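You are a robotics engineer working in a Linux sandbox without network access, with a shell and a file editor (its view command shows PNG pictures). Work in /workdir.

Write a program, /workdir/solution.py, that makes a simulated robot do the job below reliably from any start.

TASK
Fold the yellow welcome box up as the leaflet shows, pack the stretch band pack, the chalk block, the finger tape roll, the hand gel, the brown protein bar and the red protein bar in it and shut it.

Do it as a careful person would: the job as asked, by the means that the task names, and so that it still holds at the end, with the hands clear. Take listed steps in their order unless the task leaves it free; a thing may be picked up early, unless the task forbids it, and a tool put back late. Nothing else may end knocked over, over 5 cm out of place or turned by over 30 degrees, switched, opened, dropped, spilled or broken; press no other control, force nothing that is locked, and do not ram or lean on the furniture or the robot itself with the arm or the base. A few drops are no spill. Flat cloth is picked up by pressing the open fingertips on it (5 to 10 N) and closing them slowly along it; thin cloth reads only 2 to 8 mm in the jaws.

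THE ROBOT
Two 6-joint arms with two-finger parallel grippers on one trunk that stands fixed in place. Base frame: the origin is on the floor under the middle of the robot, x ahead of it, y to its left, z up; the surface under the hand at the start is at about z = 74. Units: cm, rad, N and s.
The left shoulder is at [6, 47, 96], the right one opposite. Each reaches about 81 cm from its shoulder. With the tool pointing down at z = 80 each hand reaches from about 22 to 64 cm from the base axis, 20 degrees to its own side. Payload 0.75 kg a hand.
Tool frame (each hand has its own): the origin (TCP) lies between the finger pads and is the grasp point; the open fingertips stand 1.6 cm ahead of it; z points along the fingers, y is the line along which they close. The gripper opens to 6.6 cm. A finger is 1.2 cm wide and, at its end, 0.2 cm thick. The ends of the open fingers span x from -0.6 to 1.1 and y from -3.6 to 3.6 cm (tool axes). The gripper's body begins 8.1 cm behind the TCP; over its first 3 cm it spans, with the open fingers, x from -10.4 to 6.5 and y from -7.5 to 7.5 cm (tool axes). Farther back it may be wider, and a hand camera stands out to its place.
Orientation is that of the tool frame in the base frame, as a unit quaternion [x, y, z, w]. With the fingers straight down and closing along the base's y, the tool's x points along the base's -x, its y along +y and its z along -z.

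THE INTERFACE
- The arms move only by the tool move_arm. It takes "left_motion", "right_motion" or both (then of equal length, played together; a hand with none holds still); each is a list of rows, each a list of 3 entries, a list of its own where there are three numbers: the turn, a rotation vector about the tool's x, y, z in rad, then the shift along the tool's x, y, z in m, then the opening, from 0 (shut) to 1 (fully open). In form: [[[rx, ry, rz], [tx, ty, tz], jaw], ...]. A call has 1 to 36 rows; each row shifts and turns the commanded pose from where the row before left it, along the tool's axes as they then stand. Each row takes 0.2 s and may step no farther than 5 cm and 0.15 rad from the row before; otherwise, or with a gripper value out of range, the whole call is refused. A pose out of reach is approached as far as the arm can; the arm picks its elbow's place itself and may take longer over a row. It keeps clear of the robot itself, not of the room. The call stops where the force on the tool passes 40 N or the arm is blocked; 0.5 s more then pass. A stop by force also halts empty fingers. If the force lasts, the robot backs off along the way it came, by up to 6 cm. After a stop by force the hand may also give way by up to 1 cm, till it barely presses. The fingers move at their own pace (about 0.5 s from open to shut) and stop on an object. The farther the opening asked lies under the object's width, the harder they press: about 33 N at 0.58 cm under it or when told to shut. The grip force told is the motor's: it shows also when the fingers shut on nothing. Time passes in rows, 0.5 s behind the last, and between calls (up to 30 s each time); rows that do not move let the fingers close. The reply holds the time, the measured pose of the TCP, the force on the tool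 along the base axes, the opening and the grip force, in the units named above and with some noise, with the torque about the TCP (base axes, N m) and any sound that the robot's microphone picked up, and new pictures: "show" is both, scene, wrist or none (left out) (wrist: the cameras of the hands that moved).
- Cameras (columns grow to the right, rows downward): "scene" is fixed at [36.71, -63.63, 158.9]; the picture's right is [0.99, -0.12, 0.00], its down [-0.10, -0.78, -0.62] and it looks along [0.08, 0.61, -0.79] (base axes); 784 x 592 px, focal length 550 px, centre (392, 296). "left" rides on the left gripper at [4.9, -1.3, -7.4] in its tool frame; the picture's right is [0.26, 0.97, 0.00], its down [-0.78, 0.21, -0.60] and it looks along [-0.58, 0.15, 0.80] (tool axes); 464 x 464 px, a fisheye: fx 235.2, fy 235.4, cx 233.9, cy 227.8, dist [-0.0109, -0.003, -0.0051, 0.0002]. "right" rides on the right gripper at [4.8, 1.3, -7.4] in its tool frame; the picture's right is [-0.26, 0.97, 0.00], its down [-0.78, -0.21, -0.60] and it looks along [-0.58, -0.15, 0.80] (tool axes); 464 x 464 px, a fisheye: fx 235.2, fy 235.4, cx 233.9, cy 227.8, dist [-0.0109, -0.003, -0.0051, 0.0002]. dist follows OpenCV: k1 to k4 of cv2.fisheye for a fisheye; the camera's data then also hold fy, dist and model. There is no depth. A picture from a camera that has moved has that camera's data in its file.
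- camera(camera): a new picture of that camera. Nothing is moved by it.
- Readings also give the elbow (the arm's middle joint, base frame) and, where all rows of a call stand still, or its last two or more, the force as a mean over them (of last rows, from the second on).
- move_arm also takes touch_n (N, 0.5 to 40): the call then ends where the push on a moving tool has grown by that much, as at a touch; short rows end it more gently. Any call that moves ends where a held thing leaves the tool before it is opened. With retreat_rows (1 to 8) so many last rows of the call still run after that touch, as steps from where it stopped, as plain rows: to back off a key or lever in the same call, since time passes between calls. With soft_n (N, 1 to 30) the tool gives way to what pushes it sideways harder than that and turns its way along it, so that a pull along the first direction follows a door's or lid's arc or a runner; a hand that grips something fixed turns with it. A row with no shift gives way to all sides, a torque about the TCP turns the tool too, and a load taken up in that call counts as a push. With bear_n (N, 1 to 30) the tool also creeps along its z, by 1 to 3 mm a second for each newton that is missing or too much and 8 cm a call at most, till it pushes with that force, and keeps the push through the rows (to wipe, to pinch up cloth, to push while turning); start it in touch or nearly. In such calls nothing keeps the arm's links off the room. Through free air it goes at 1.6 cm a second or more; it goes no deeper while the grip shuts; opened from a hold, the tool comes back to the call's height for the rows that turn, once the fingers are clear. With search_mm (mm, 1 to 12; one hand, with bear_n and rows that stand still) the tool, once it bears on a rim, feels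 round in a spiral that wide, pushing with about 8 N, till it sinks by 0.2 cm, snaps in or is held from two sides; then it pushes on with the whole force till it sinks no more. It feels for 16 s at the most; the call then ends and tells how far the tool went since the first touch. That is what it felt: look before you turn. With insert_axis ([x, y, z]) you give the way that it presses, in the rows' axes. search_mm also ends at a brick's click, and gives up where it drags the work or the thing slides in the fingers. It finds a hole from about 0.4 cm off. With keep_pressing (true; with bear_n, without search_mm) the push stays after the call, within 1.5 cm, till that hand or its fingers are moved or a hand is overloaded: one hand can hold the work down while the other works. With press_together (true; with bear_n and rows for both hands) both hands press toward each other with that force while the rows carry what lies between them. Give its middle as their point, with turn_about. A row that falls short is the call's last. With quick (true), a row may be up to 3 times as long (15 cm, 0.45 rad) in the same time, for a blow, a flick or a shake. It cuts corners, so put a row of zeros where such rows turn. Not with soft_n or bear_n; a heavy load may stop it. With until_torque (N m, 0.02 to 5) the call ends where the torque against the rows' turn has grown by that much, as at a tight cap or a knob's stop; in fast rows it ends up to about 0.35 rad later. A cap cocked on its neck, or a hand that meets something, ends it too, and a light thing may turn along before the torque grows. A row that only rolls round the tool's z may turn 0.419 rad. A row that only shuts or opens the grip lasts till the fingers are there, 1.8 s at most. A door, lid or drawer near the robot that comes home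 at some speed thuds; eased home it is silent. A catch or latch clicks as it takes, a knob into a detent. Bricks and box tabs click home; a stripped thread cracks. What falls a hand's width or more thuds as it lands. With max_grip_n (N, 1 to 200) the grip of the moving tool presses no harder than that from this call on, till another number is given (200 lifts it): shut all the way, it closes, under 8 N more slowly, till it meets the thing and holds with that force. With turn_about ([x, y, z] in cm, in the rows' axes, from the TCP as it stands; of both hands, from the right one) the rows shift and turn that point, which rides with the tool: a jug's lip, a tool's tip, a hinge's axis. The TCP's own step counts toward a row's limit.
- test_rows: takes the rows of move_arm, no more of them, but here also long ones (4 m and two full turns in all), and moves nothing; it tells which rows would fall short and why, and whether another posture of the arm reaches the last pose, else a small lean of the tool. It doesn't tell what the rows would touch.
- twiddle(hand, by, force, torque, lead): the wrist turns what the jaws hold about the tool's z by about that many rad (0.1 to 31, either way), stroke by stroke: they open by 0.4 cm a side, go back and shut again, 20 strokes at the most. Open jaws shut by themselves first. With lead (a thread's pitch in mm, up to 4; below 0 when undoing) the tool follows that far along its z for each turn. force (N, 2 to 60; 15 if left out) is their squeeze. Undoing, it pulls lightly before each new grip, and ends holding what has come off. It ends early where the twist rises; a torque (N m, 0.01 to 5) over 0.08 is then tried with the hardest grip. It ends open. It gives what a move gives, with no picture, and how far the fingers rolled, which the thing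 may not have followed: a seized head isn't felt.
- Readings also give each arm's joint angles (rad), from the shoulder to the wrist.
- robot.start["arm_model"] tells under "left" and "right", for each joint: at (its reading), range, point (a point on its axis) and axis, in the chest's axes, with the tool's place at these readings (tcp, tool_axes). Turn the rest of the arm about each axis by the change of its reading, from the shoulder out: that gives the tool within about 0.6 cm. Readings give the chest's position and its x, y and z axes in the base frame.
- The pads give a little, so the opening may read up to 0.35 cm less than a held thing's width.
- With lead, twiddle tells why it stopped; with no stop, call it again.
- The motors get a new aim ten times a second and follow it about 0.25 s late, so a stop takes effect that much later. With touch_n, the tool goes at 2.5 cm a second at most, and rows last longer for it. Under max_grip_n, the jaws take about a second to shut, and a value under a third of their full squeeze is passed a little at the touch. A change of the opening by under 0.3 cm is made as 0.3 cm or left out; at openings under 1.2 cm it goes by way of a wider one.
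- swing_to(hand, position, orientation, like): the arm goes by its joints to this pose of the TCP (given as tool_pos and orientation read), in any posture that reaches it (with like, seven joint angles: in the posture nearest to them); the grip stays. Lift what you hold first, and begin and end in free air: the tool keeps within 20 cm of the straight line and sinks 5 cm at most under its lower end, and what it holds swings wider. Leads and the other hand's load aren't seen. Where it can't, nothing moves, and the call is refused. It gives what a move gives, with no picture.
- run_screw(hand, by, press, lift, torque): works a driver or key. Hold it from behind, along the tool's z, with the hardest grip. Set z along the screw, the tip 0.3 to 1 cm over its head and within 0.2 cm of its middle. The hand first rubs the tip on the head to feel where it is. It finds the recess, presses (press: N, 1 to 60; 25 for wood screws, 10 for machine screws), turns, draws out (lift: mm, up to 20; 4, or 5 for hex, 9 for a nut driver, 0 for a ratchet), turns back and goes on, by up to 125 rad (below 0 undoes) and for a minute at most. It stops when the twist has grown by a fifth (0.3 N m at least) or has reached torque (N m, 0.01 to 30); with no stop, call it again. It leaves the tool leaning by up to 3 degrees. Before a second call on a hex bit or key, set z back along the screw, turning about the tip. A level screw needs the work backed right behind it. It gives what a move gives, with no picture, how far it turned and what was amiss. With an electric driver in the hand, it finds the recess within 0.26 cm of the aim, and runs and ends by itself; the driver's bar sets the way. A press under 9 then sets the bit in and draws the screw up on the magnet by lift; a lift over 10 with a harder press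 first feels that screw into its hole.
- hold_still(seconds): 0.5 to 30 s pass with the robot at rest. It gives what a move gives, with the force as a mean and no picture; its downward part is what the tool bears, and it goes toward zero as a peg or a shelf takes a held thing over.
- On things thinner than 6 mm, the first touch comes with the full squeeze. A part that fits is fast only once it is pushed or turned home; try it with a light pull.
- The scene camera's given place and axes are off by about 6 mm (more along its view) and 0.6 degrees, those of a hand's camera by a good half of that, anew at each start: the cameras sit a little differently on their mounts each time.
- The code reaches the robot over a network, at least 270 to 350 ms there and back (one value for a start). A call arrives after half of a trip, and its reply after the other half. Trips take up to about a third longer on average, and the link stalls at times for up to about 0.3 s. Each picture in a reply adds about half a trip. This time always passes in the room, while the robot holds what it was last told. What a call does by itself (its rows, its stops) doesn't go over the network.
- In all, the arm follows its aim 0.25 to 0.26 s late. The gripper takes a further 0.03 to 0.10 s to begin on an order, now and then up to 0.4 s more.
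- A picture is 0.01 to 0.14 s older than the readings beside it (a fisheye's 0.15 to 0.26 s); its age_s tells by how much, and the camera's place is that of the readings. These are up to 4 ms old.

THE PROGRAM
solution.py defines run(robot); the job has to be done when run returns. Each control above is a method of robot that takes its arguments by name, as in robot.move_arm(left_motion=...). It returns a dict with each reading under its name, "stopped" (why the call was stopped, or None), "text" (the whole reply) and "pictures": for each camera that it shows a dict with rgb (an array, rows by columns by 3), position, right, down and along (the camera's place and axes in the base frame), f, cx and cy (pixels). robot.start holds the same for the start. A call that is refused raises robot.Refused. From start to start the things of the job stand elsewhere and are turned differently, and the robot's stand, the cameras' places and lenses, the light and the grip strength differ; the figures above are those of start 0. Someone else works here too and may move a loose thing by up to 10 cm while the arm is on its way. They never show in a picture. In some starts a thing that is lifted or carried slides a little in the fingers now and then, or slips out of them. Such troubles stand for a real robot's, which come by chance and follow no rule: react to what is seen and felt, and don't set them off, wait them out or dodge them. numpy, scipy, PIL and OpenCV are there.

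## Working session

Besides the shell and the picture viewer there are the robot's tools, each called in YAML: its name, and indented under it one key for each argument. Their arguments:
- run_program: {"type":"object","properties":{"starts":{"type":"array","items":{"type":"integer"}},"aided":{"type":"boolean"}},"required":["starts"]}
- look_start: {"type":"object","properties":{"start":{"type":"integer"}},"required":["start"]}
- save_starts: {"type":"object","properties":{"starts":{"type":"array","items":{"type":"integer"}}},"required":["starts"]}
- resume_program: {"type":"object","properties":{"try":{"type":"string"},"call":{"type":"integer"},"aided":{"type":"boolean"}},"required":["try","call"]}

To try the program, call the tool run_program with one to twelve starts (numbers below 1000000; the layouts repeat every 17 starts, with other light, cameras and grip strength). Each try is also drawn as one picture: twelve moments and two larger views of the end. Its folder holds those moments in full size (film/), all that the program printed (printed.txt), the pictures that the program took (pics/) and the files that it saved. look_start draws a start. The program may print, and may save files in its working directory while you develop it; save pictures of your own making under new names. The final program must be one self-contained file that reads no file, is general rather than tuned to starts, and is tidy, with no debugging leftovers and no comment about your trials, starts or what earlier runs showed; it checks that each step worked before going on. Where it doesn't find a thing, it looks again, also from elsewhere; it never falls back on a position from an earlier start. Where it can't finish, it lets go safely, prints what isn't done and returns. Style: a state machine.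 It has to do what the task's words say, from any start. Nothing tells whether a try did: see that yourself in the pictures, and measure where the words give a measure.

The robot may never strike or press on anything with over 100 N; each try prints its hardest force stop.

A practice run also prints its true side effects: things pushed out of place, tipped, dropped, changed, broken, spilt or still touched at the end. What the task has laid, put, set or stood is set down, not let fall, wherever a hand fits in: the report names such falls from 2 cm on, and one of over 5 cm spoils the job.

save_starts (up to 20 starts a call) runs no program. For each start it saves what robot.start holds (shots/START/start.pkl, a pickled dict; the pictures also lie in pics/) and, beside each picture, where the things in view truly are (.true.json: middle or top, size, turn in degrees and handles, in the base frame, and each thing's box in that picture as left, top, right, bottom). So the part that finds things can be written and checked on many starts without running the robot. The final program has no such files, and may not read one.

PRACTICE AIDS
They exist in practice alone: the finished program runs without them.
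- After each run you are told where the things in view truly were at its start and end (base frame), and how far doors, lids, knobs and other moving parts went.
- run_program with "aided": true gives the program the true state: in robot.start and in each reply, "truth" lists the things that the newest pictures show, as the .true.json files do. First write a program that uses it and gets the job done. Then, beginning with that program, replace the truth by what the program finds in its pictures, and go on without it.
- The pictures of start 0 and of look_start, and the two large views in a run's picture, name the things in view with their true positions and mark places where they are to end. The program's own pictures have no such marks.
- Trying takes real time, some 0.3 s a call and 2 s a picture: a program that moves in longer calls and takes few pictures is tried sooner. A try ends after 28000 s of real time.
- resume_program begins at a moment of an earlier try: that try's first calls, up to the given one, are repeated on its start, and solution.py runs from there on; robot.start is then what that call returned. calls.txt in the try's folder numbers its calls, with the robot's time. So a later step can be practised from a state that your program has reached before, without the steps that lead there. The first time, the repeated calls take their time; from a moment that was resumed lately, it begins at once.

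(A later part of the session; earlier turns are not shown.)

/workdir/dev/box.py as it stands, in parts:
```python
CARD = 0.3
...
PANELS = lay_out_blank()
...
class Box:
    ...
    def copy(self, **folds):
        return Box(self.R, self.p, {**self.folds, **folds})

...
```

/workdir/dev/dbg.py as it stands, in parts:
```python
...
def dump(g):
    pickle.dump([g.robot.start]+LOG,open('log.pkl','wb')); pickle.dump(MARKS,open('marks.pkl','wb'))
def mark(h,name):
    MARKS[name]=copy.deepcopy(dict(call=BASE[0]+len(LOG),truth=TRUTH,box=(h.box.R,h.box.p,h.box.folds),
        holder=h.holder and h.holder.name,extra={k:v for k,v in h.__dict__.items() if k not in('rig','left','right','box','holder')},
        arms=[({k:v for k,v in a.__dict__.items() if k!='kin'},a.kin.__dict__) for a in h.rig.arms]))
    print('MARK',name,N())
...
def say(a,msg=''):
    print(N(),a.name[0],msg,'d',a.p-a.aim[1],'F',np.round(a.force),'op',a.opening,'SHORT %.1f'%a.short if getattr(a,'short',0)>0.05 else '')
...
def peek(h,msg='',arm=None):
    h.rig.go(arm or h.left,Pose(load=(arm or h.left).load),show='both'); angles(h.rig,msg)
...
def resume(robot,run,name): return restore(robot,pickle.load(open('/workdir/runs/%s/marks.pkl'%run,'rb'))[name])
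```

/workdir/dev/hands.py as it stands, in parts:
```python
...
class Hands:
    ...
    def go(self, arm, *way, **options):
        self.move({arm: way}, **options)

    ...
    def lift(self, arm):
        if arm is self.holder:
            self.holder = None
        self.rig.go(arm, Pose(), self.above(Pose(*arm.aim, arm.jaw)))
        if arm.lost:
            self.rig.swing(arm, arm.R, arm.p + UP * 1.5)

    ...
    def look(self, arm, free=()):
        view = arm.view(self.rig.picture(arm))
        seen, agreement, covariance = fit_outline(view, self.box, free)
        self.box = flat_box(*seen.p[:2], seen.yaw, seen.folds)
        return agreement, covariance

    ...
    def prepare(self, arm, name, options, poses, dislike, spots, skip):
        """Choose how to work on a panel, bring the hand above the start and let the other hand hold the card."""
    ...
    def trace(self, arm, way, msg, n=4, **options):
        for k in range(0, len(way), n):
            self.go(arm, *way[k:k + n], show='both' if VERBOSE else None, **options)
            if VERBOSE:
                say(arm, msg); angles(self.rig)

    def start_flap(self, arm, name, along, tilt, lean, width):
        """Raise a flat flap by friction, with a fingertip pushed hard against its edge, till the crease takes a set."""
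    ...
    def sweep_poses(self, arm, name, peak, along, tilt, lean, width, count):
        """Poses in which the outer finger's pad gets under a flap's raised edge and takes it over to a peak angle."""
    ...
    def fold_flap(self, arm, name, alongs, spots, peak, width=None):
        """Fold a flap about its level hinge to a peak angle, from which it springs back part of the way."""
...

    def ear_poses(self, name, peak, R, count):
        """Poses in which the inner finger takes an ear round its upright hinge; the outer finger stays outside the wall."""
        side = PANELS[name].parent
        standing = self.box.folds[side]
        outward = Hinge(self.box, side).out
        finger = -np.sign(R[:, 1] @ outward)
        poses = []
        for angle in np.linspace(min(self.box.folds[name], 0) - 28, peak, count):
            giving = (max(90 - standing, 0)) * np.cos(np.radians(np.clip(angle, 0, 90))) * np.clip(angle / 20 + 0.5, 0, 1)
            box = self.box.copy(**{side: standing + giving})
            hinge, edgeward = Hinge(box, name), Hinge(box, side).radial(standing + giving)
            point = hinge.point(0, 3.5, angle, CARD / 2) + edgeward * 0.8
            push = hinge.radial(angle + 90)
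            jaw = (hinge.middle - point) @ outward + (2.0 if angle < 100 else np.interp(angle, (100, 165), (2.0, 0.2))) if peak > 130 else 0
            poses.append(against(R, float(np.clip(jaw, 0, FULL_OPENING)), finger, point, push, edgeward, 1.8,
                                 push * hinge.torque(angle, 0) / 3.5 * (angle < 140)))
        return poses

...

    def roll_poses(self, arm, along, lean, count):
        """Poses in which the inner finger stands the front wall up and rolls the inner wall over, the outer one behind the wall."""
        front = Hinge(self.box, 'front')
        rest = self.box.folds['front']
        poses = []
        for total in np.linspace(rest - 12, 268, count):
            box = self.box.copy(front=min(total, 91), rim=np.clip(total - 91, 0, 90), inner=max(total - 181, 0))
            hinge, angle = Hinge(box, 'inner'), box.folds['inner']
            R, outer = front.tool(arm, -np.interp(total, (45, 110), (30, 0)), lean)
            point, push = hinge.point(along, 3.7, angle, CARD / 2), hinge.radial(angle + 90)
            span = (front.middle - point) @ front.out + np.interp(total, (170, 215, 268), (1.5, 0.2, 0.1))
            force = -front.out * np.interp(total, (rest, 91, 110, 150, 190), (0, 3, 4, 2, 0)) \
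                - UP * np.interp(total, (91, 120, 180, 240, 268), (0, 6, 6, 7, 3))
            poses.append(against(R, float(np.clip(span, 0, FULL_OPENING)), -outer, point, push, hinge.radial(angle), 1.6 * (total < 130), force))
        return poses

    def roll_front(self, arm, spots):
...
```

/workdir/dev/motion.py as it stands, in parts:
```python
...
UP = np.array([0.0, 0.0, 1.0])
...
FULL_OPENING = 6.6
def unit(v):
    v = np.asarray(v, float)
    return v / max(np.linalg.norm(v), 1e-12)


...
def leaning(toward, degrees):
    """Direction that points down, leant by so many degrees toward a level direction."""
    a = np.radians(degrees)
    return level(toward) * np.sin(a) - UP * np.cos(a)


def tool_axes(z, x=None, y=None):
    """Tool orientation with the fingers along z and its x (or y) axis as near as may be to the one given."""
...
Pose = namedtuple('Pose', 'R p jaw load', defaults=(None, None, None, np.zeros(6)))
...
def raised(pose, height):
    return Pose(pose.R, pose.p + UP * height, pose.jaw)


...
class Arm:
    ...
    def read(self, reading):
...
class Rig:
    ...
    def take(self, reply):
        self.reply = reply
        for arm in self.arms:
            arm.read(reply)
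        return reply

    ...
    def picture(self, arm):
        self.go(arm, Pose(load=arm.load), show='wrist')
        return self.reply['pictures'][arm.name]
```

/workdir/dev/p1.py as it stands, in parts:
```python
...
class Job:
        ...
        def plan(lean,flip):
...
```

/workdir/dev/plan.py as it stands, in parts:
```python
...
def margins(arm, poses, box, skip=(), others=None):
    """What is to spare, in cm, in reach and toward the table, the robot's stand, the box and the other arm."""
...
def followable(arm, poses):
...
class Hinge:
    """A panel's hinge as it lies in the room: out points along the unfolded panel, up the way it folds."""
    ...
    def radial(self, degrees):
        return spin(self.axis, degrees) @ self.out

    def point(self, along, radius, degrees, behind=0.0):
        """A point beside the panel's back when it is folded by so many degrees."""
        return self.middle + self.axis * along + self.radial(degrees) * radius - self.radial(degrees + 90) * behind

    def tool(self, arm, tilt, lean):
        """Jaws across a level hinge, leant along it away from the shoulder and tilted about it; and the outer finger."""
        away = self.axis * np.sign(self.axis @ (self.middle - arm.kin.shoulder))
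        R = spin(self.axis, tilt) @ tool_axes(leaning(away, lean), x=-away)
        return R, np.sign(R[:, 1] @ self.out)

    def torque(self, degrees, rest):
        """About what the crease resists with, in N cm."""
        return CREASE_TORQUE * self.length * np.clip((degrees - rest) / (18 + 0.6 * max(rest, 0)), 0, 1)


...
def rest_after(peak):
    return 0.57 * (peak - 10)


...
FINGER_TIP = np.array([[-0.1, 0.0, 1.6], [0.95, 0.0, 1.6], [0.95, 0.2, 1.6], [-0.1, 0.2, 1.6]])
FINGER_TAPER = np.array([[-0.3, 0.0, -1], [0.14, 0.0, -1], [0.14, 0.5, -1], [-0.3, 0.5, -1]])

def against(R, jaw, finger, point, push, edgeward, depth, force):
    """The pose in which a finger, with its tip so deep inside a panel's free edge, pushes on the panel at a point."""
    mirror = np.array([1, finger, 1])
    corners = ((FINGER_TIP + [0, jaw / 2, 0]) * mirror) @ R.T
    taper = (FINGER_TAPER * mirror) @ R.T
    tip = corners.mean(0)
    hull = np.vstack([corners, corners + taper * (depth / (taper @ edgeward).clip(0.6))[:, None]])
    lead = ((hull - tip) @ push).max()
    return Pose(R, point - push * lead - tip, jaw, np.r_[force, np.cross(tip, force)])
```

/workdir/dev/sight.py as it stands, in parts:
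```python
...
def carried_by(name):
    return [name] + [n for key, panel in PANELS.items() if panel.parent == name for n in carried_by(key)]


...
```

```bash
cd /workdir && python3 - <<'EOF'
s=open('dev/plan.py').read()
a=s.index('def against(')
s=s[:a]+'''def tip_against(R, finger, point, push, edgeward, depth):
    """Where a fingertip's middle lies when the finger, so deep inside a panel's free edge, pushes on it at a point."""
    mirror = np.array([1, finger, 1])
    corners = ((FINGER_TIP - FINGER_TIP.mean(0)) * mirror) @ R.T
    taper = (FINGER_TAPER * mirror) @ R.T
    hull = np.vstack([corners, corners + taper * (depth / (taper @ edgeward).clip(0.6))[:, None]])
    return point - push * (hull @ push).max()


def with_tip_at(R, jaw, finger, tip, force=(0, 0, 0)):
    reach = R @ ((FINGER_TIP.mean(0) + [0, jaw / 2, 0]) * [1, finger, 1])
    return Pose(R, tip - reach, float(jaw), np.r_[force, np.cross(reach, force)])
'''
open('dev/plan.py','w').write(s)
s=open('dev/hands.py').read()
a=s.index('    def ear_poses'); b=s.index('    def roll_poses')
s=s[:a]+'''    def bend_poses(self, name, peak, z, finger, count):
        """Poses in which one finger takes an ear round its upright hinge, and the other props the side wall from inside."""
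        side = PANELS[name].parent
        standing = self.box.folds[side]
        poses = []
        for angle in np.linspace(-22, peak, count):
            wall = standing + np.interp(angle, (-22, 0, 30), (9, 4, 8))
            box = self.box.copy(**{side: wall - 9 * (angle < -20)})
            ear, prop = Hinge(box, name), Hinge(self.box, side)
            edgeward = prop.radial(wall)
            corner = prop.point(np.sign(prop.axis @ ear.out) * (8.31 - np.interp(angle, (0, 115), (0.8, 2.5))), 3.5, wall, -CARD / 2)
            contacts = ((finger, ear.point(0, 3.4, angle, CARD / 2) + edgeward * 0.75, ear.radial(angle + 90)),
                        (-finger, corner, -prop.radial(wall + 90)))
            span = contacts[0][1] - contacts[1][1]
            for _ in range(3):
                span[2] = -(span[:2] @ z[:2]) / z[2]
                R = tool_axes(z, y=span * finger)
                tips = [tip_against(R, f, point, push, edgeward, 1.9 - span[2] * f * finger / 2) for f, point, push in contacts]
                span = tips[0] - tips[1]
            middle = (tips[0] + tips[1]) / 2
            jaw = min(abs(span @ R[:, 1]) / (1 - R[2, 1] ** 2) - 0.2, FULL_OPENING)
            poses.append(Pose(R, middle - R @ (FINGER_TIP.mean(0) * [1, 0, 1]), jaw))
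        return poses

    def bend_ear(self, arm, name, spots, peak):
        away = Hinge(self.box, name).middle - arm.kin.shoulder

        def poses(lean, finger, count):
            return self.bend_poses(name, peak, leaning(away, lean), finger, count)
        option = self.prepare(arm, name, product(range(0, 41, 5), (-1, 1)), poses,
                              lambda lean, finger: lean / 50 + 0.3 * (poses(lean, finger, 3)[1].R[:, 0] @ unit(away)),
                              spots, carried_by(PANELS[name].parent))
        self.look(arm)
        way = poses(*option, count=13)
        self.go(arm, way[0], step=2)
        self.trace(arm, way[1:], 'ear', n=3, step=1.0)
        self.box.folds[name] = rest_after(peak)
        self.go(arm, *way[:4:-1], step=1.5)
        self.lift(arm)

    def nip_poses(self, name, peak, R, count):
        """Poses in which the inner finger takes an ear round its upright hinge and nips it against the side wall."""
        hinge, wall = Hinge(self.box, name), Hinge(self.box, PANELS[name].parent)
        finger = -np.sign(R[:, 1] @ wall.out)
        poses = []
        for angle in np.linspace(-22, peak, count):
            push = hinge.radial(angle + 90)
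            tip = tip_against(R, finger, hinge.point(0, 3.5, angle, CARD / 2) + UP * 0.8, push, UP, 1.8)
            jaw = (hinge.middle - tip) @ wall.out + np.interp(angle, (120, 165), (1.2, 0.05))
            poses.append(with_tip_at(R, np.clip(jaw, 0, FULL_OPENING), finger, tip, push * hinge.torque(angle, 0) / 3.5 * (angle < 140)))
        return poses

    def nip_ear(self, arm, name, spots, peak):
        def poses(lean, count):
            return self.nip_poses(name, peak, Hinge(self.box, PANELS[name].parent).tool(arm, 0, lean)[0], count)
        option = self.prepare(arm, name, product(range(0, 31, 5)), poses, lambda lean: lean / 100,
                              spots, carried_by(PANELS[name].parent))
        self.look(arm)
        way = poses(*option, count=17)
        self.go(arm, way[0], step=2)
        self.trace(arm, way[1:], 'ear', n=4, step=1.0)
        self.box.folds[name] = rest_after(peak)
        self.go(arm, *[raised(pose, 0) for pose in way[:7:-1]], step=1.5)
        self.lift(arm)

'''+s[b:]
s=s.replace('''            poses.append(against(R, float(np.clip(span, 0, FULL_OPENING)), -outer, point, push, hinge.radial(angle), 1.6 * (total < 130), force))
''','''            poses.append(with_tip_at(R, np.clip(span, 0, FULL_OPENING), -outer, tip, force))
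''')
s=s.replace('''            span = (front.middle - point) @ front.out + np.interp(total, (170, 215, 268), (1.5, 0.2, 0.1))
''','''            tip = tip_against(R, -outer, point, push, hinge.radial(angle), 1.6 * (total < 130))
            span = (front.middle - tip) @ front.out + np.interp(total, (170, 215, 268), (1.3, 0.2, 0.05))
''')
open('dev/hands.py','w').write(s)
EOF
cat > dev/e9.py <<'EOF'
RH=[(3,-5),(1,-5),(4,-3),(5,-5)]
def run(robot):
    h=resume(robot,'020_start0','near'); g=h.rig; L,R=g.arms
    try:
        h.bend_ear(L,'near front ear',RH,115); h.look(L)
        h.bend_ear(L,'far front ear',RH,115); h.look(L); mark(h,'ears')
    finally: dump(g)
EOF
./mk.sh motion.py box.py sight.py plan.py hands.py dbg.py e9.py
cat > off.py <<'EOF'
# offline: load the built solution and a marked state, without a robot
import sys
exec(open('/workdir/solution.py').read())
class NoRobot: start={}
def load(run,name): return resume(NoRobot,run,name)
EOF
python3 - <<'EOF'
exec(open('/workdir/off.py').read())
h=load('020_start0','near'); L,R=h.rig.arms
for name in ('near front ear','far front ear'):
    away=Hinge(h.box,name).middle-L.kin.shoulder
    for lean in (0,15,25,35):
        for f in (-1,1):
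            w=h.bend_poses(name,115,leaning(away,lean),f,5)
            print(name,lean,f,margins(L,w,h.box,carried_by(PANELS[name].parent)),followable(L,w),[round(p.jaw,1) for p in w],[int(np.degrees(np.arctan2(p.R[1,0],p.R[0,0]))) for p in w])
EOF
```

```text
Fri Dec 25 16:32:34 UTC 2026
near front ear 0 -1 [ 4.92  6.65  5.9  28.18 17.67   inf] False [np.float64(4.7), np.float64(4.6), np.float64(4.5), np.float64(3.7), np.float64(2.4)] [27, -2, -27, -49, -71]
near front ear 0 1 [ 4.41  6.6   8.62 24.71 14.96   inf] True [np.float64(4.8), np.float64(4.7), np.float64(4.7), np.float64(4.0), np.float64(2.6)] [-149, 179, 151, 129, 107]
near front ear 15 -1 [ 8.71  5.42  4.07 29.1  18.91   inf] False [np.float64(5.3), np.float64(4.6), np.float64(4.2), np.float64(3.3), np.float64(1.9)] [29, -1, -27, -46, -65]
near front ear 15 1 [ 8.2   5.35  7.11 26.75 17.91   inf] True [np.float64(5.4), np.float64(4.7), np.float64(4.4), np.float64(3.5), np.float64(2.1)] [-148, 179, 151, 130, 110]
near front ear 25 -1 [11.1   4.32  2.48 29.4  19.03   inf] False [np.float64(5.9), np.float64(4.7), np.float64(4.2), np.float64(3.1), np.float64(1.6)] [29, 0, -23, -45, -63]
near front ear 25 1 [10.64  4.22  6.   27.93 18.9    inf] True [np.float64(6.1), np.float64(4.8), np.float64(4.2), np.float64(3.3), np.float64(1.8)] [-147, -179, 153, 132, 112]
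near front ear 35 -1 [13.22  3.03  0.94 29.51 18.98   inf] False [np.float64(6.5), np.float64(5.1), np.float64(4.2), np.float64(2.9), np.float64(1.2)] [27, 4, -18, -46, -66]
near front ear 35 1 [12.82  2.94  4.8  29.04 18.9    inf] False [6.6, np.float64(5.0), np.float64(4.2), np.float64(3.1), np.float64(1.4)] [-148, -176, 159, 130, 106]
far front ear 0 -1 [-7.24  6.6  22.62  5.62 14.96   inf] False [np.float64(4.8), np.float64(4.7), np.float64(4.7), np.float64(4.0), np.float64(2.6)] [-66, -35, -7, 14, 36]
far front ear 0 1 [-7.68  6.65 23.02  4.35 16.85   inf] False [np.float64(4.7), np.float64(4.6), np.float64(4.5), np.float64(3.7), np.float64(2.4)] [116, 146, 171, -166, -144]
far front ear 15 -1 [-3.46  5.84 19.24  6.72 11.52   inf] False [np.float64(4.8), np.float64(5.0), np.float64(5.0), np.float64(4.2), np.float64(2.9)] [-69, -39, -9, 18, 42]
far front ear 15 1 [-3.88  6.12 19.57  6.69 15.23   inf] False [np.float64(4.7), np.float64(4.8), np.float64(4.8), np.float64(3.9), np.float64(2.8)] [112, 143, 173, -159, -138]
far front ear 25 -1 [-1.09  5.15 18.82  7.24  9.34   inf] False [np.float64(4.8), np.float64(5.3), np.float64(5.4), np.float64(4.4), np.float64(3.0)] [-70, -40, -9, 21, 43]
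far front ear 25 1 [-1.45  5.56 18.91  7.29 13.84   inf] False [np.float64(4.7), np.float64(5.0), np.float64(5.1), np.float64(4.1), np.float64(3.0)] [110, 141, 174, -154, -136]
far front ear 35 -1 [ 1.04  4.38 19.36  7.73  7.55   inf] False [np.float64(4.8), np.float64(5.5), np.float64(5.9), np.float64(4.7), np.float64(3.2)] [-67, -35, -5, 26, 44]
far front ear 35 1 [ 0.7   4.61 19.88  7.75 12.39   inf] True [np.float64(4.7), np.float64(5.3), np.float64(5.6), np.float64(4.3), np.float64(3.2)] [111, 143, 176, -150, -135]
```

resume_program:
  try: "020_start0"
  call: 66
  aided: true

```text
start 0: the program ran to its end; ended at 204 s after 20 calls; force stops 0; side effects: wb box is still touched; picture: runs/021_start0/film.png
truly, at the start (base frame, cm): yellow welcome box middle [43.5, -4.7, 74.1], turned 175.0 degrees; stretch band pack middle [49.8, 33.3, 75.0], turned 0.0 degrees; yellow welcome box inside top [43.4, -4.9, 74.3], turned 175.0 degrees; chalk block middle [46.4, 23.7, 75.1], turned -64.0 degrees; finger tape roll middle [63.5, 34.5, 75.2], turned -74.0 degrees; hand gel middle [57.1, 26.1, 75.0], turned -20.0 degrees; brown protein bar middle [32.9, 22.7, 74.9], turned -3.0 degrees; red protein bar middle [36.6, 33.2, 74.9], turned -24.0 degrees; yellow welcome box right side middle [30.1, -3.5, 74.1], turned to 0.0 degrees (shut 90.0, open 0.0); yellow welcome box right front ear middle [31.2, 7.7, 74.1], turned to -0.0 degrees (shut 90.0, open 0.0); yellow welcome box right back ear middle [29.1, -14.7, 74.1], turned to 0.0 degrees (shut 90.0, open 0.0); yellow welcome box front wall middle [44.6, 6.6, 74.1], turned to -0.0 degrees (shut 90.0, open 0.0); yellow welcome box wall top middle [44.8, 9.7, 74.1], turned to -0.0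 degrees (shut 90.0, open 0.0); small yellow plate middle [56.5, 40.5, 78.6], turned 0.0 degrees; medium green plate middle [56.5, 44.9, 79.6], turned 0.0 degrees; yellow welcome box inner wall middle [45.1, 12.7, 74.1], turned to -0.0 degrees (shut 90.0, open 0.0)
truly, at the end (base frame, cm): yellow welcome box middle [43.1, -5.1, 74.1], turned 163.0 degrees; stretch band pack middle [49.8, 33.3, 75.0], turned 0.0 degrees; yellow welcome box inside top [43.1, -5.3, 74.3], turned 163.0 degrees; chalk block middle [46.4, 23.7, 75.1], turned -64.0 degrees; finger tape roll middle [63.5, 34.5, 75.2], turned -74.0 degrees; hand gel middle [57.1, 26.1, 75.0], turned -20.0 degrees; brown protein bar middle [32.9, 22.7, 74.9], turned -3.0 degrees; red protein bar middle [36.6, 33.2, 74.9], turned -24.0 degrees; yellow welcome box back wall middle [39.8, -16.1, 74.1], turned to 0.1 degrees (shut 90.0, open 0.0); yellow welcome box left front ear middle [55.1, 1.8, 77.5], turned to 51.0 degrees (shut 90.0, open 0.0); yellow welcome box left side middle [54.2, -8.6, 76.8], turned to 70.7 degrees (shut 90.0, open 0.0); yellow welcome box left back ear middle [50.9, -19.3, 76.7], turned to -1.1 degrees (shut 90.0, open 0.0); yellow welcome box front wall middle [46.5, 5.8, 74.2], turned to 0.0 degrees (shut 90.0, open 0.0); yellow welcome box right side middle [32.1, -1.7, 76.8], turned to 70.2 degrees (shut 90.0, open 0.0); yellow welcome box right back ear middle [28.7, -12.5, 76.7], turned to -1.1 degrees (shut 90.0, open 0.0); yellow welcome box wall top middle [47.4, 8.7, 74.2], turned to 0.1 degrees (shut 90.0, open 0.0)
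truly, parts that move: yellow welcome box right side turns from 90 (shut) to 0 (open) degrees: 0 at the start, 0 to 134.9 on the way, 70.2 at the end; yellow welcome box right front ear turns from 90 (shut) to 0 (open) degrees: -0 at the start, -1.2 to 110 on the way, 57 at the end; yellow welcome box right back ear turns from 90 (shut) to 0 (open) degrees: 0 at the start, -1.2 to 0.1 on the way, -1.1 at the end; yellow welcome box front wall turns from 90 (shut) to 0 (open) degrees: -0 at the start, -0 to 0.1 on the way, 0 at the end; yellow welcome box wall top turns from 90 (shut) to 0 (open) degrees: -0 at the start, -0 to 0.1 on the way, 0.1 at the end; yellow welcome box inner wall turns from 90 (shut) to 0 (open) degrees: -0 at the start, -0 to -0 on the way, -0 at the end; yellow welcome box lid turns from 90 (shut) to 0 (open) degrees: 0 at the start, -0.1 to 0 on the way, -0.1 at the end; yellow welcome box back wall turns from 90 (shut) to 0 (open) degrees: -0 at the start, -0 to 0.1 on the way, 0.1 at the end
#66 near front ear left (0, 1) 4.41
   V [42.89 -5.15] -18.0 q 0.86 {} sd [0.09 0.12] [0.4]   T  43.2 -5.1 -17/0 fbe=-1 fs=71 nbe=-1 nfe=-1 ns=71
#70 l ear d [-0.03 -0.12  0.13] F [-3.  3.  4.] op 4.79 
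   T  43.2 -5.1 -17/0 fbe=-1 fs=71 nbe=-1 nfe=12 ns=74
#71 l ear d [0.13 0.03 0.14] F [-5.  7.  3.] op 4.78 
   T  43.2 -5.1 -17/0 fbe=-1 fs=71 nbe=-1 nfe=43 ns=79
#72 l ear d [0.18 0.21 0.09] F [-5.  9.  2.] op 3.88 
   T  43.2 -5.1 -17/0 fbe=-1 fs=71 nfe=76 ns=78
#73 l ear d [0.2  0.25 0.06] F [-1.  6.  1.] op 2.58 
   T  43.2 -5.1 -17/0 fbe=-1 fs=71 nfe=110 ns=77
   V [42.89 -5.18] -17.9 q 0.88 {} sd [0.06 0.08] [0.3]   T  43.2 -5.1 -17/0 fbe=-1 fs=71 nbe=-1 nfe=57 ns=70
#76 far front ear left (40, 1) 1.52
   V [42.99 -5.21] -17.7 q 0.98 {} sd [0.1 0.1] [0.4]   T  43.2 -5.1 -17/0 fbe=-1 ffe=-1 fs=71 nbe=-1 ns=70
#80 l ear d [ 0.19 -0.27  0.92] F [10. -8. -2.] op 5.42 
   T  43.2 -5.1 -17/0 fbe=-1 ffe=5 fs=70 nbe=-1 ns=70
#81 l ear d [0.93 0.18 1.54] F [ 8. -3.  3.] op 5.74 
   T  43.2 -5.1 -17/0 fbe=-1 ffe=13 fs=86 nbe=-1 ns=70
#82 l ear d [0.53 0.04 1.2 ] F [1. 1. 1.] op 4.49 
   T  43.1 -5.1 -17/0 fbe=-1 ffe=74 fs=90 nbe=-1 ns=70
#83 l ear d [1.08 1.03 0.43] F [-6. 10.  5.] op 3.41 
   T  43.1 -5.1 -17/0 fbe=-1 ffe=99 fs=79 nbe=-1 ns=70
   V [42.99 -5.2 ] -17.5 q 0.88 {} sd [0.1  0.13] [0.4]   T  43.1 -5.1 -17/0 fbe=-1 ffe=51 fs=71 nbe=-1 ns=70
MARK ears #86
```

```bash
cd /workdir && cat > dev/e9.py <<'EOF'
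RH=[(3,-5),(1,-5),(4,-3),(5,-5)]
def run(robot):
    h=resume(robot,'021_start0','ears'); g=h.rig; L,R=g.arms
    try:
        h.fold_flap(L,'front',[0,2,-2],RH,90,11.5); h.look(L); peek(h); mark(h,'front')
        h.roll_front(L,RH); h.look(L); peek(h); mark(h,'rolled')
    finally: dump(g)
EOF
./mk.sh motion.py box.py sight.py plan.py hands.py dbg.py e9.py
```

```text
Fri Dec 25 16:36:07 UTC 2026
```

resume_program:
  try: "021_start0"
  call: 86
  aided: true

```text
start 0: the program crashed; ended at 257 s after 24 calls; force stops 0; side effects: wb box is still touched; wb box front is still touched; wb box inner is still touched; picture: runs/022_start0/film.png
truly, at the start (base frame, cm): yellow welcome box middle [43.5, -4.7, 74.1], turned 175.0 degrees; stretch band pack middle [49.8, 33.3, 75.0], turned 0.0 degrees; yellow welcome box inside top [43.4, -4.9, 74.3], turned 175.0 degrees; chalk block middle [46.4, 23.7, 75.1], turned -64.0 degrees; finger tape roll middle [63.5, 34.5, 75.2], turned -74.0 degrees; hand gel middle [57.1, 26.1, 75.0], turned -20.0 degrees; brown protein bar middle [32.9, 22.7, 74.9], turned -3.0 degrees; red protein bar middle [36.6, 33.2, 74.9], turned -24.0 degrees; yellow welcome box right side middle [30.1, -3.5, 74.1], turned to 0.0 degrees (shut 90.0, open 0.0); yellow welcome box right front ear middle [31.2, 7.7, 74.1], turned to -0.0 degrees (shut 90.0, open 0.0); yellow welcome box right back ear middle [29.1, -14.7, 74.1], turned to 0.0 degrees (shut 90.0, open 0.0); yellow welcome box front wall middle [44.6, 6.6, 74.1], turned to -0.0 degrees (shut 90.0, open 0.0); yellow welcome box wall top middle [44.8, 9.7, 74.1], turned to -0.0 degrees (shut 90.0, open 0.0); small yellow plate middle [56.5, 40.5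, 78.6], turned 0.0 degrees; medium green plate middle [56.5, 44.9, 79.6], turned 0.0 degrees; yellow welcome box inner wall middle [45.1, 12.7, 74.1], turned to -0.0 degrees (shut 90.0, open 0.0)
truly, at the end (base frame, cm): yellow welcome box middle [43.1, -5.2, 74.1], turned 163.0 degrees; stretch band pack middle [49.8, 33.3, 75.0], turned 0.0 degrees; yellow welcome box inside top [43.0, -5.4, 74.3], turned 163.0 degrees; chalk block middle [46.4, 23.7, 75.1], turned -64.0 degrees; finger tape roll middle [63.5, 34.5, 75.2], turned -74.0 degrees; hand gel middle [57.1, 26.1, 75.0], turned -20.0 degrees; brown protein bar middle [32.9, 22.7, 74.9], turned -3.0 degrees; red protein bar middle [36.6, 33.2, 74.9], turned -24.0 degrees; yellow welcome box wall top middle [45.0, 1.1, 79.1], turned to 118.7 degrees (shut 90.0, open 0.0); yellow welcome box front wall middle [45.4, 2.2, 76.8], turned to 109.1 degrees (shut 90.0, open 0.0); yellow welcome box inner wall middle [44.5, -0.7, 76.7], turned to 4.9 degrees (shut 90.0, open 0.0); yellow welcome box back wall middle [39.7, -16.1, 74.2], turned to 0.1 degrees (shut 90.0, open 0.0); yellow welcome box left side middle [54.7, -8.8, 76.4], turned to 56.1 degrees (shut 90.0, open 0.0); yellow welcome box left back ear middle [51.4, -19.6, 76.4], turned to -1.1 degrees (shut 90.0, open 0.0); yellow welcome box right front ear middle [33.4, 3.4, 76.7], turned to 171.4 degrees (shut 90.0, open 0.0); yellow welcome box left front ear middle [56.0, -3.6, 76.7], turned to 171.4 degrees (shut 90.0, open 0.0)
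truly, parts that move: yellow welcome box right side turns from 90 (shut) to 0 (open) degrees: 0 at the start, 0 to 79 on the way, 56.1 at the end; yellow welcome box right front ear turns from 90 (shut) to 0 (open) degrees: -0 at the start, -1.2 to 171.4 on the way, 171.4 at the end; yellow welcome box right back ear turns from 90 (shut) to 0 (open) degrees: 0 at the start, -1.2 to 0 on the way, -1.1 at the end; yellow welcome box front wall turns from 90 (shut) to 0 (open) degrees: -0 at the start, -0 to 111.1 on the way, 109.1 at the end; yellow welcome box wall top turns from 90 (shut) to 0 (open) degrees: -0 at the start, -0 to 118.7 on the way, 118.7 at the end; yellow welcome box inner wall turns from 90 (shut) to 0 (open) degrees: -0 at the start, -0 to 13.4 on the way, 4.9 at the end; yellow welcome box back wall turns from 90 (shut) to 0 (open) degrees: 0.1 at the start, 0.1 to 0.1 on the way, 0.1 at the end; yellow welcome box left side turns from 90 (shut) to 0 (open) degrees: 70.6 at the start, 56.1 to 89.5 on the way, 56.1 at the end
#95 l sweep d [0.02 0.02 0.07] F [-7.  8. -1.] op 6.6 
   T  43.1 -5.2 -17/0 fbe=-1 ffe=67 fs=58 front=54 inner=8 nfe=68 rim=9
#96 l sweep d [-0.09 -0.12  0.18] F [-7. 10.  1.] op 6.59 
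   T  43.1 -5.2 -17/0 fbe=-1 ffe=86 fs=57 front=84 inner=7 nfe=86 rim=9
   V [43.12 -4.81] -17.6 q 0.67 {} sd [0.13 0.05] [0.4]   T  43.1 -5.2 -17/0 fbe=-1 ffe=55 fs=57 front=40 inner=1 nfe=57 rim=2
   T  43.1 -5.2 -17/0 fbe=-1 ffe=55 fs=57 front=40 inner=1 nfe=57 rim=2
MARK front #100
#100 roll left (0, 15) 2.5
   V [42.8  -5.11] -18.2 q 0.88 {} sd [0.14 0.11] [0.5]   T  43.1 -5.2 -17/0 fbe=-1 ffe=55 fs=57 front=40 inner=1 ns=59 rim=2
#104 l roll d [-0.14 -0.08 -0.08] F [ 0.  2. -4.] op 0.0 
   T  43.1 -5.2 -17/0 fbe=-1 ffe=67 fs=56 front=55 inner=2 nfe=68 rim=3
#105 l roll d [-0.35 -0.42  0.14] F [-5.  8.  0.] op 0.18 
   T  43.1 -5.2 -17/0 fbe=-1 ffe=86 fs=56 front=84 inner=5 nfe=86 rim=6
#106 l roll d [-0.74 -0.22 -0.41] F [-5. 11.  4.] op 3.12 
   T  43.1 -5.2 -17/0 fbe=-1 ffe=109 fs=58 front=100 inner=7 nfe=110 rim=8
#107 l roll d [-0.71 -0.3  -0.06] F [-5. 10.  7.] op 4.96 
   T  43.1 -5.2 -17/0 fbe=-1 ffe=124 fs=58 front=104 inner=13 nfe=124 rim=24
#108 l roll d [-0.85 -0.79  0.27] F [-5.  4.  8.] op 5.65 
   T  43.1 -5.2 -17/0 fbe=-1 ffe=143 fs=57 front=110 inner=13 nfe=143 rim=47
#109 l roll d [-0.91 -0.77  0.02] F [-2. -1.  7.] op 4.57 
   T  43.1 -5.2 -17/0 fbe=-1 ffe=160 fs=57 front=111 inner=11 nfe=160 ns=57 rim=84
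#110 STOP stopped in row 3 (left hand): the held thing left the tool; the commanded pose is now the measured one
Traceback (most recent call last):
  File "solution.py", line 1062, in run
    h.roll_front(L,RH); h.look(L); peek(h); mark(h,'rolled')
    ~~~~~~~~~~~~^^^^^^
  File "solution.py", line 985, in roll_front
    self.trace(arm, way[1:], 'roll', n=3, step=0.9)
    ~~~~~~~~~~^^^^^^^^^^^^^^^^^^^^^^^^^^^^^^^^^^^^^
  File "solution.py", line 838, in trace
    self.go(arm, *way[k:k + n], show='both' if VERBOSE else None, **options)
    ~~~~~~~^^^^^^^^^^^^^^^^^^^^^^^^^^^^^^^^^^^^^^^^^^^^^^^^^^^^^^^^^^^^^^^^^
  File "solution.py", line 712, in go
    self.move({arm: way}, **options)
    ~~~~~~~~~^^^^^^^^^^^^^^^^^^^^^^^
  File "solution.py", line 709, in move
    raise Setback('an arm was stopped')
<run_path>.Setback: an arm was stopped
```

```bash
cd /workdir && head -12 runs/022_start0/printed.txt | cut -c1-200; python3 - <<'EOF'
exec(open('/workdir/off.py').read())
import glob,json
log=pickle.load(open('runs/022_start0/log.pkl','rb'))
ims=[]
for i,e in enumerate(log):
    if 'pictures' in e and 'scene' in e['pictures']:
        im=e['pictures']['scene']['rgb'][200:400,290:520]; im=cv2.resize(im,None,fx=1.7,fy=1.7,interpolation=cv2.INTER_CUBIC); cv2.putText(im,str(86+i),(4,14),0,0.5,(255,255,255),1); ims.append(im)
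while len(ims)%4: ims.append(ims[0]*0)
cv2.imwrite('v/a.png',np.vstack([np.hstack(ims[k:k+4]) for k in range(0,len(ims),4)])[...,::-1])
EOF
```

```text
#86 front left (0, 22, 5) 1.88
   V [42.88 -5.21] -17.7 q 0.99 {} sd [0.09 0.04] [0.3]   T  43.1 -5.1 -17/0 fbe=-1 ffe=51 fs=71 nfe=57
#91 l started d [-0.25 -0.35  0.01] F [ 1.  8. -1.] op 6.6 
   T  43.1 -5.2 -17/0 fbe=-1 ffe=51 fs=71 front=24 inner=13 nfe=57 rim=14
#94 l sweep d [ 0.2   0.5  -0.21] F [ 1.  6. -3.] op 6.6 
   T  43.1 -5.2 -17/0 fbe=-1 ffe=51 fs=71 front=21 inner=8 nfe=57 rim=9
#95 l sweep d [0.02 0.02 0.07] F [-7.  8. -1.] op 6.6 
   T  43.1 -5.2 -17/0 fbe=-1 ffe=67 fs=58 front=54 inner=8 nfe=68 rim=9
#96 l sweep d [-0.09 -0.12  0.18] F [-7. 10.  1.] op 6.59 
   T  43.1 -5.2 -17/0 fbe=-1 ffe=86 fs=57 front=84 inner=7 nfe=86 rim=9
   V [43.12 -4.81] -17.6 q 0.67 {} sd [0.13 0.05] [0.4]   T  43.1 -5.2 -17/0 fbe=-1 ffe=55 fs=57 front=40 inner=1 nfe=57 rim=2
   T  43.1 -5.2 -17/0 fbe=-1 ffe=55 fs=57 front=40 inner=1 nfe=57 rim=2
```

View /workdir/v/a.png

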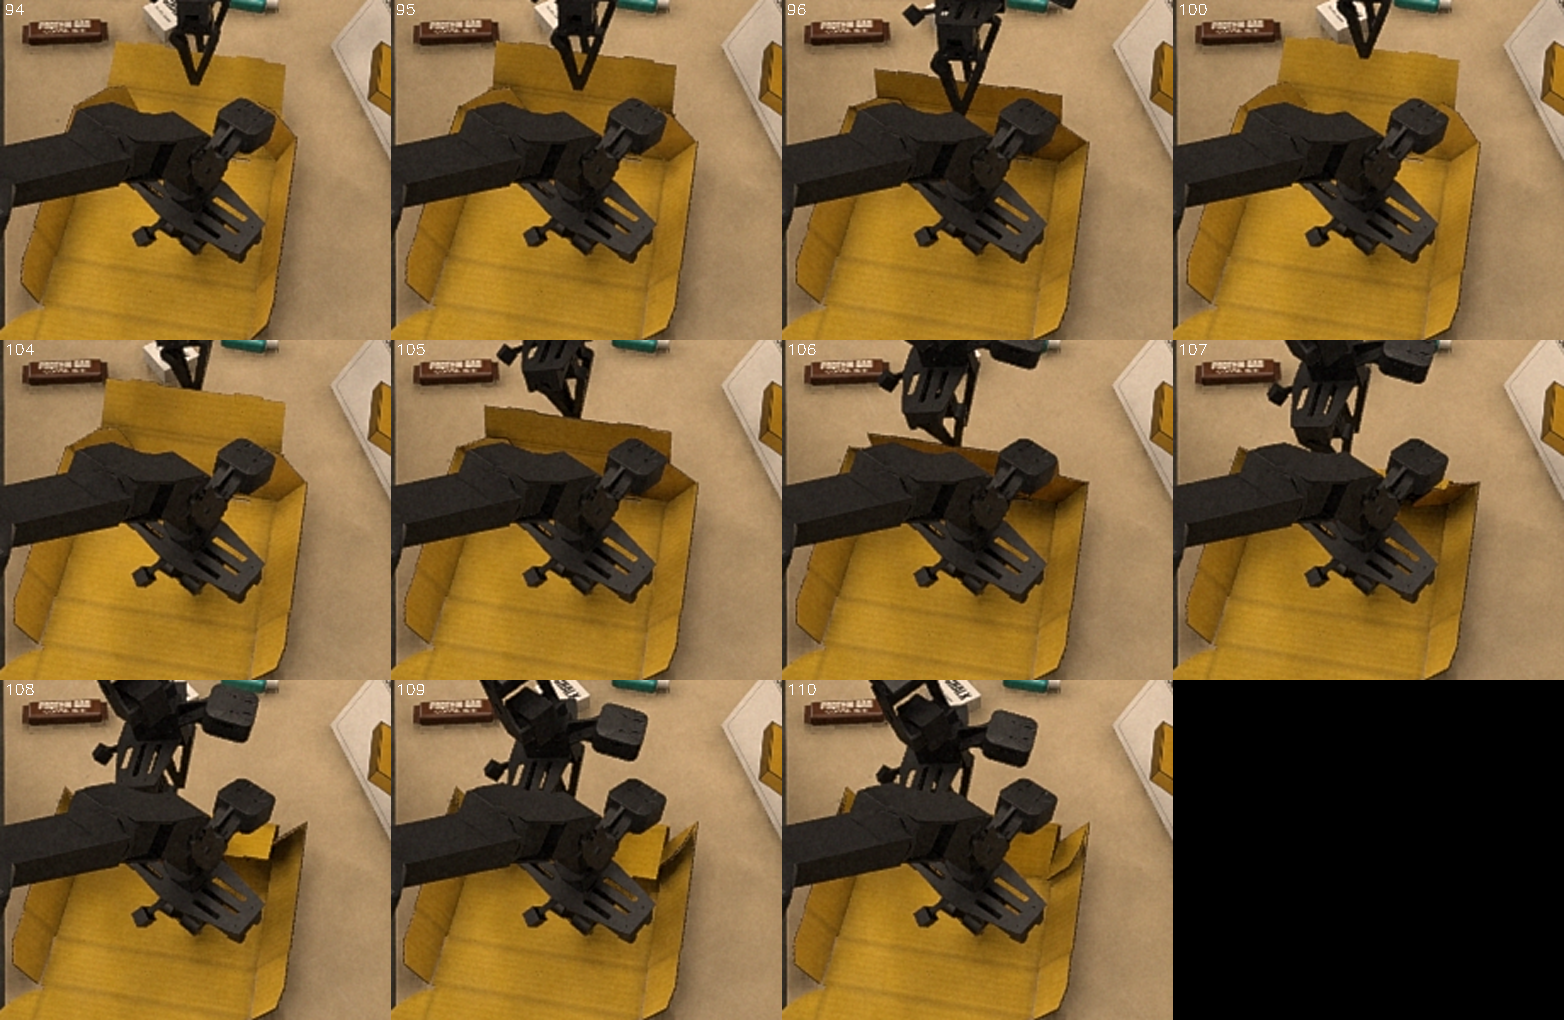

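```bash
cd /workdir && cat > dev/e9.py <<'EOF'
def run(robot):
    h=resume(robot,'019_start0','ready'); g=h.rig; L,R=g.arms; name='far side'
    try:
        h.start_flap(R,name,3,22,40,5.5)
        def sweep(peak,extra=0,wait=0):
            way=h.sweep_poses(R,name,peak,3,22,40,5.5,15)
            h.go(R,way[0],step=1.5); h.go(R,*way[1:],step=0.8)
            if extra: h.go(R,Pose(load=R.load*(1+extra/5)))
            peek(h,'peak %d+%d'%(peak,extra),R); say(R)
            if wait: g.take(robot.hold_still(seconds=wait))
            h.go(R,*[raised(p,0.3) for p in way[:0:-2]],raised(way[0],0.3),step=1.5); peek(h,'rest',R); h.box.folds[name]=TRUTH[name]['now']
        sweep(130); sweep(130); sweep(130,0,20); sweep(150); sweep(160); sweep(165,6); sweep(170,12)
        h.lift(R); h.look(R); mark(h,'far')
    finally: dump(g)
EOF
./mk.sh motion.py box.py sight.py plan.py hands.py dbg.py e9.py
```

```text
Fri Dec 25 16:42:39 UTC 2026
```

resume_program:
  try: "019_start0"
  call: 39
  aided: true

```text
start 0: the program ran to its end; ended at 211 s after 44 calls; force stops 0; side effects: wb box is still touched; picture: runs/023_start0/film.png
truly, at the start (base frame, cm): yellow welcome box middle [43.5, -4.7, 74.1], turned 175.0 degrees; stretch band pack middle [49.8, 33.3, 75.0], turned 0.0 degrees; yellow welcome box inside top [43.4, -4.9, 74.3], turned 175.0 degrees; chalk block middle [46.4, 23.7, 75.1], turned -64.0 degrees; finger tape roll middle [63.5, 34.5, 75.2], turned -74.0 degrees; hand gel middle [57.1, 26.1, 75.0], turned -20.0 degrees; brown protein bar middle [32.9, 22.7, 74.9], turned -3.0 degrees; red protein bar middle [36.6, 33.2, 74.9], turned -24.0 degrees; yellow welcome box right side middle [30.1, -3.5, 74.1], turned to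 0.0 degrees (shut 90.0, open 0.0); yellow welcome box right front ear middle [31.2, 7.7, 74.1], turned to -0.0 degrees (shut 90.0, open 0.0); yellow welcome box right back ear middle [29.1, -14.7, 74.1], turned to 0.0 degrees (shut 90.0, open 0.0); yellow welcome box front wall middle [44.6, 6.6, 74.1], turned to -0.0 degrees (shut 90.0, open 0.0); yellow welcome box wall top middle [44.8, 9.7, 74.1], turned to -0.0 degrees (shut 90.0, open 0.0); small yellow plate middle [56.5, 40.5, 78.6], turned 0.0 degrees; medium green plate middle [56.5, 44.9, 79.6], turned 0.0 degrees; yellow welcome box inner wall middle [45.1, 12.7, 74.1], turned to -0.0 degrees (shut 90.0, open 0.0)
truly, at the end (base frame, cm): yellow welcome box middle [43.1, -5.0, 74.1], turned 163.0 degrees; stretch band pack middle [49.8, 33.3, 75.0], turned 0.0 degrees; yellow welcome box inside top [43.0, -5.2, 74.3], turned 163.0 degrees; chalk block middle [46.4, 23.7, 75.1], turned -64.0 degrees; finger tape roll middle [63.5, 34.5, 75.2], turned -74.0 degrees; hand gel middle [57.1, 26.1, 75.0], turned -20.0 degrees; brown protein bar middle [32.9, 22.7, 74.9], turned -3.0 degrees; red protein bar middle [36.6, 33.2, 74.9], turned -24.0 degrees; yellow welcome box front wall middle [46.3, 5.9, 74.2], turned to 0.0 degrees (shut 90.0, open 0.0); yellow welcome box left side middle [53.3, -8.1, 76.9], turned to 89.4 degrees (shut 90.0, open 0.0); yellow welcome box right side middle [30.2, -1.2, 74.2], turned to 0.1 degrees (shut 90.0, open 0.0); yellow welcome box left back ear middle [51.7, -18.9, 76.9], turned to -31.7 degrees (shut 90.0, open 0.0); yellow welcome box wall top middle [47.2, 8.9, 74.2], turned to 0.1 degrees (shut 90.0, open 0.0); yellow welcome box right front ear middle [33.5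, 9.6, 74.2], turned to 0.0 degrees (shut 90.0, open 0.0); yellow welcome box inner wall middle [48.1, 11.8, 74.2], turned to -0.0 degrees (shut 90.0, open 0.0); yellow welcome box back wall middle [39.8, -16.0, 74.2], turned to 0.1 degrees (shut 90.0, open 0.0)
truly, parts that move: yellow welcome box right side turns from 90 (shut) to 0 (open) degrees: 0 at the start, 0 to 0.1 on the way, 0.1 at the end; yellow welcome box right front ear turns from 90 (shut) to 0 (open) degrees: -0 at the start, -0 to -0 on the way, 0 at the end; yellow welcome box right back ear turns from 90 (shut) to 0 (open) degrees: 0 at the start, 0 to 0 on the way, 0 at the end; yellow welcome box front wall turns from 90 (shut) to 0 (open) degrees: -0 at the start, -0 to 0.1 on the way, 0 at the end; yellow welcome box wall top turns from 90 (shut) to 0 (open) degrees: -0 at the start, -0 to 0.1 on the way, 0.1 at the end; yellow welcome box inner wall turns from 90 (shut) to 0 (open) degrees: -0 at the start, -0 to -0 on the way, -0 at the end; yellow welcome box lid turns from 90 (shut) to 0 (open) degrees: 0 at the start, 0 to 0 on the way, 0 at the end; yellow welcome box back wall turns from 90 (shut) to 0 (open) degrees: -0 at the start, -0 to 0.1 on the way, 0.1 at the end
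#42 r started d [-0.33 -0.36 -0.14] F [19. -1.  1.] op 6.6 
   T  43.2 -5.1 -16/0 fs=35
   T peak 130+0 43.2 -5.1 -16/0 fs=133
#46 r  d [-0.59  0.39  0.05] F [10.  3. -1.] op 6.6 
   T rest 43.2 -5.1 -16/0 fs=72
   T peak 130+0 43.2 -5.1 -16/0 fs=132
#51 r  d [-0.44  0.09 -0.12] F [10.  3. -2.] op 6.6 
   T rest 43.2 -5.1 -16/0 fs=76
   T peak 130+0 43.2 -5.1 -16/0 fs=134
#56 r  d [-0.56  0.12 -0.18] F [ 5.  1. -2.] op 6.6 
   T rest 43.1 -5.1 -17/0 fs=79
   T peak 150+0 43.1 -5.1 -17/0 fbe=-7 ffe=-7 fs=138
#62 r  d [ 0.08 -0.07  0.46] F [ 4. -1. 10.] op 6.58 
   T rest 43.1 -5.1 -17/0 fbe=-1 fs=81
   T peak 160+0 43.1 -5.1 -17/0 fbe=-11 ffe=-11 fs=140
#67 r  d [ 0.43 -0.07  0.8 ] F [ 5.  0. 11.] op 6.58 
   T rest 43.1 -5.1 -17/0 fbe=-1 fs=83
   T peak 165+6 43.1 -5.1 -17/0 fbe=-24 fs=145
#73 r  d [0.53 0.05 0.68] F [ 7.  1. 16.] op 6.58 
   T rest 43.1 -5.1 -17/0 fbe=-10 fs=85
   T peak 170+12 43.1 -5.0 -17/0 fbe=-41 ffe=-41 fs=150
#79 r  d [ 0.49 -0.02  0.7 ] F [ 8.  2. 19.] op 6.58 
   T rest 43.1 -5.0 -17/0 fbe=-32 fs=89
   V [42.74 -5.68] -16.4 q 0.77 {} sd [0.1  0.31] [0.7]   T  43.1 -5.0 -17/0 fbe=-32 fs=89
MARK far #83
```

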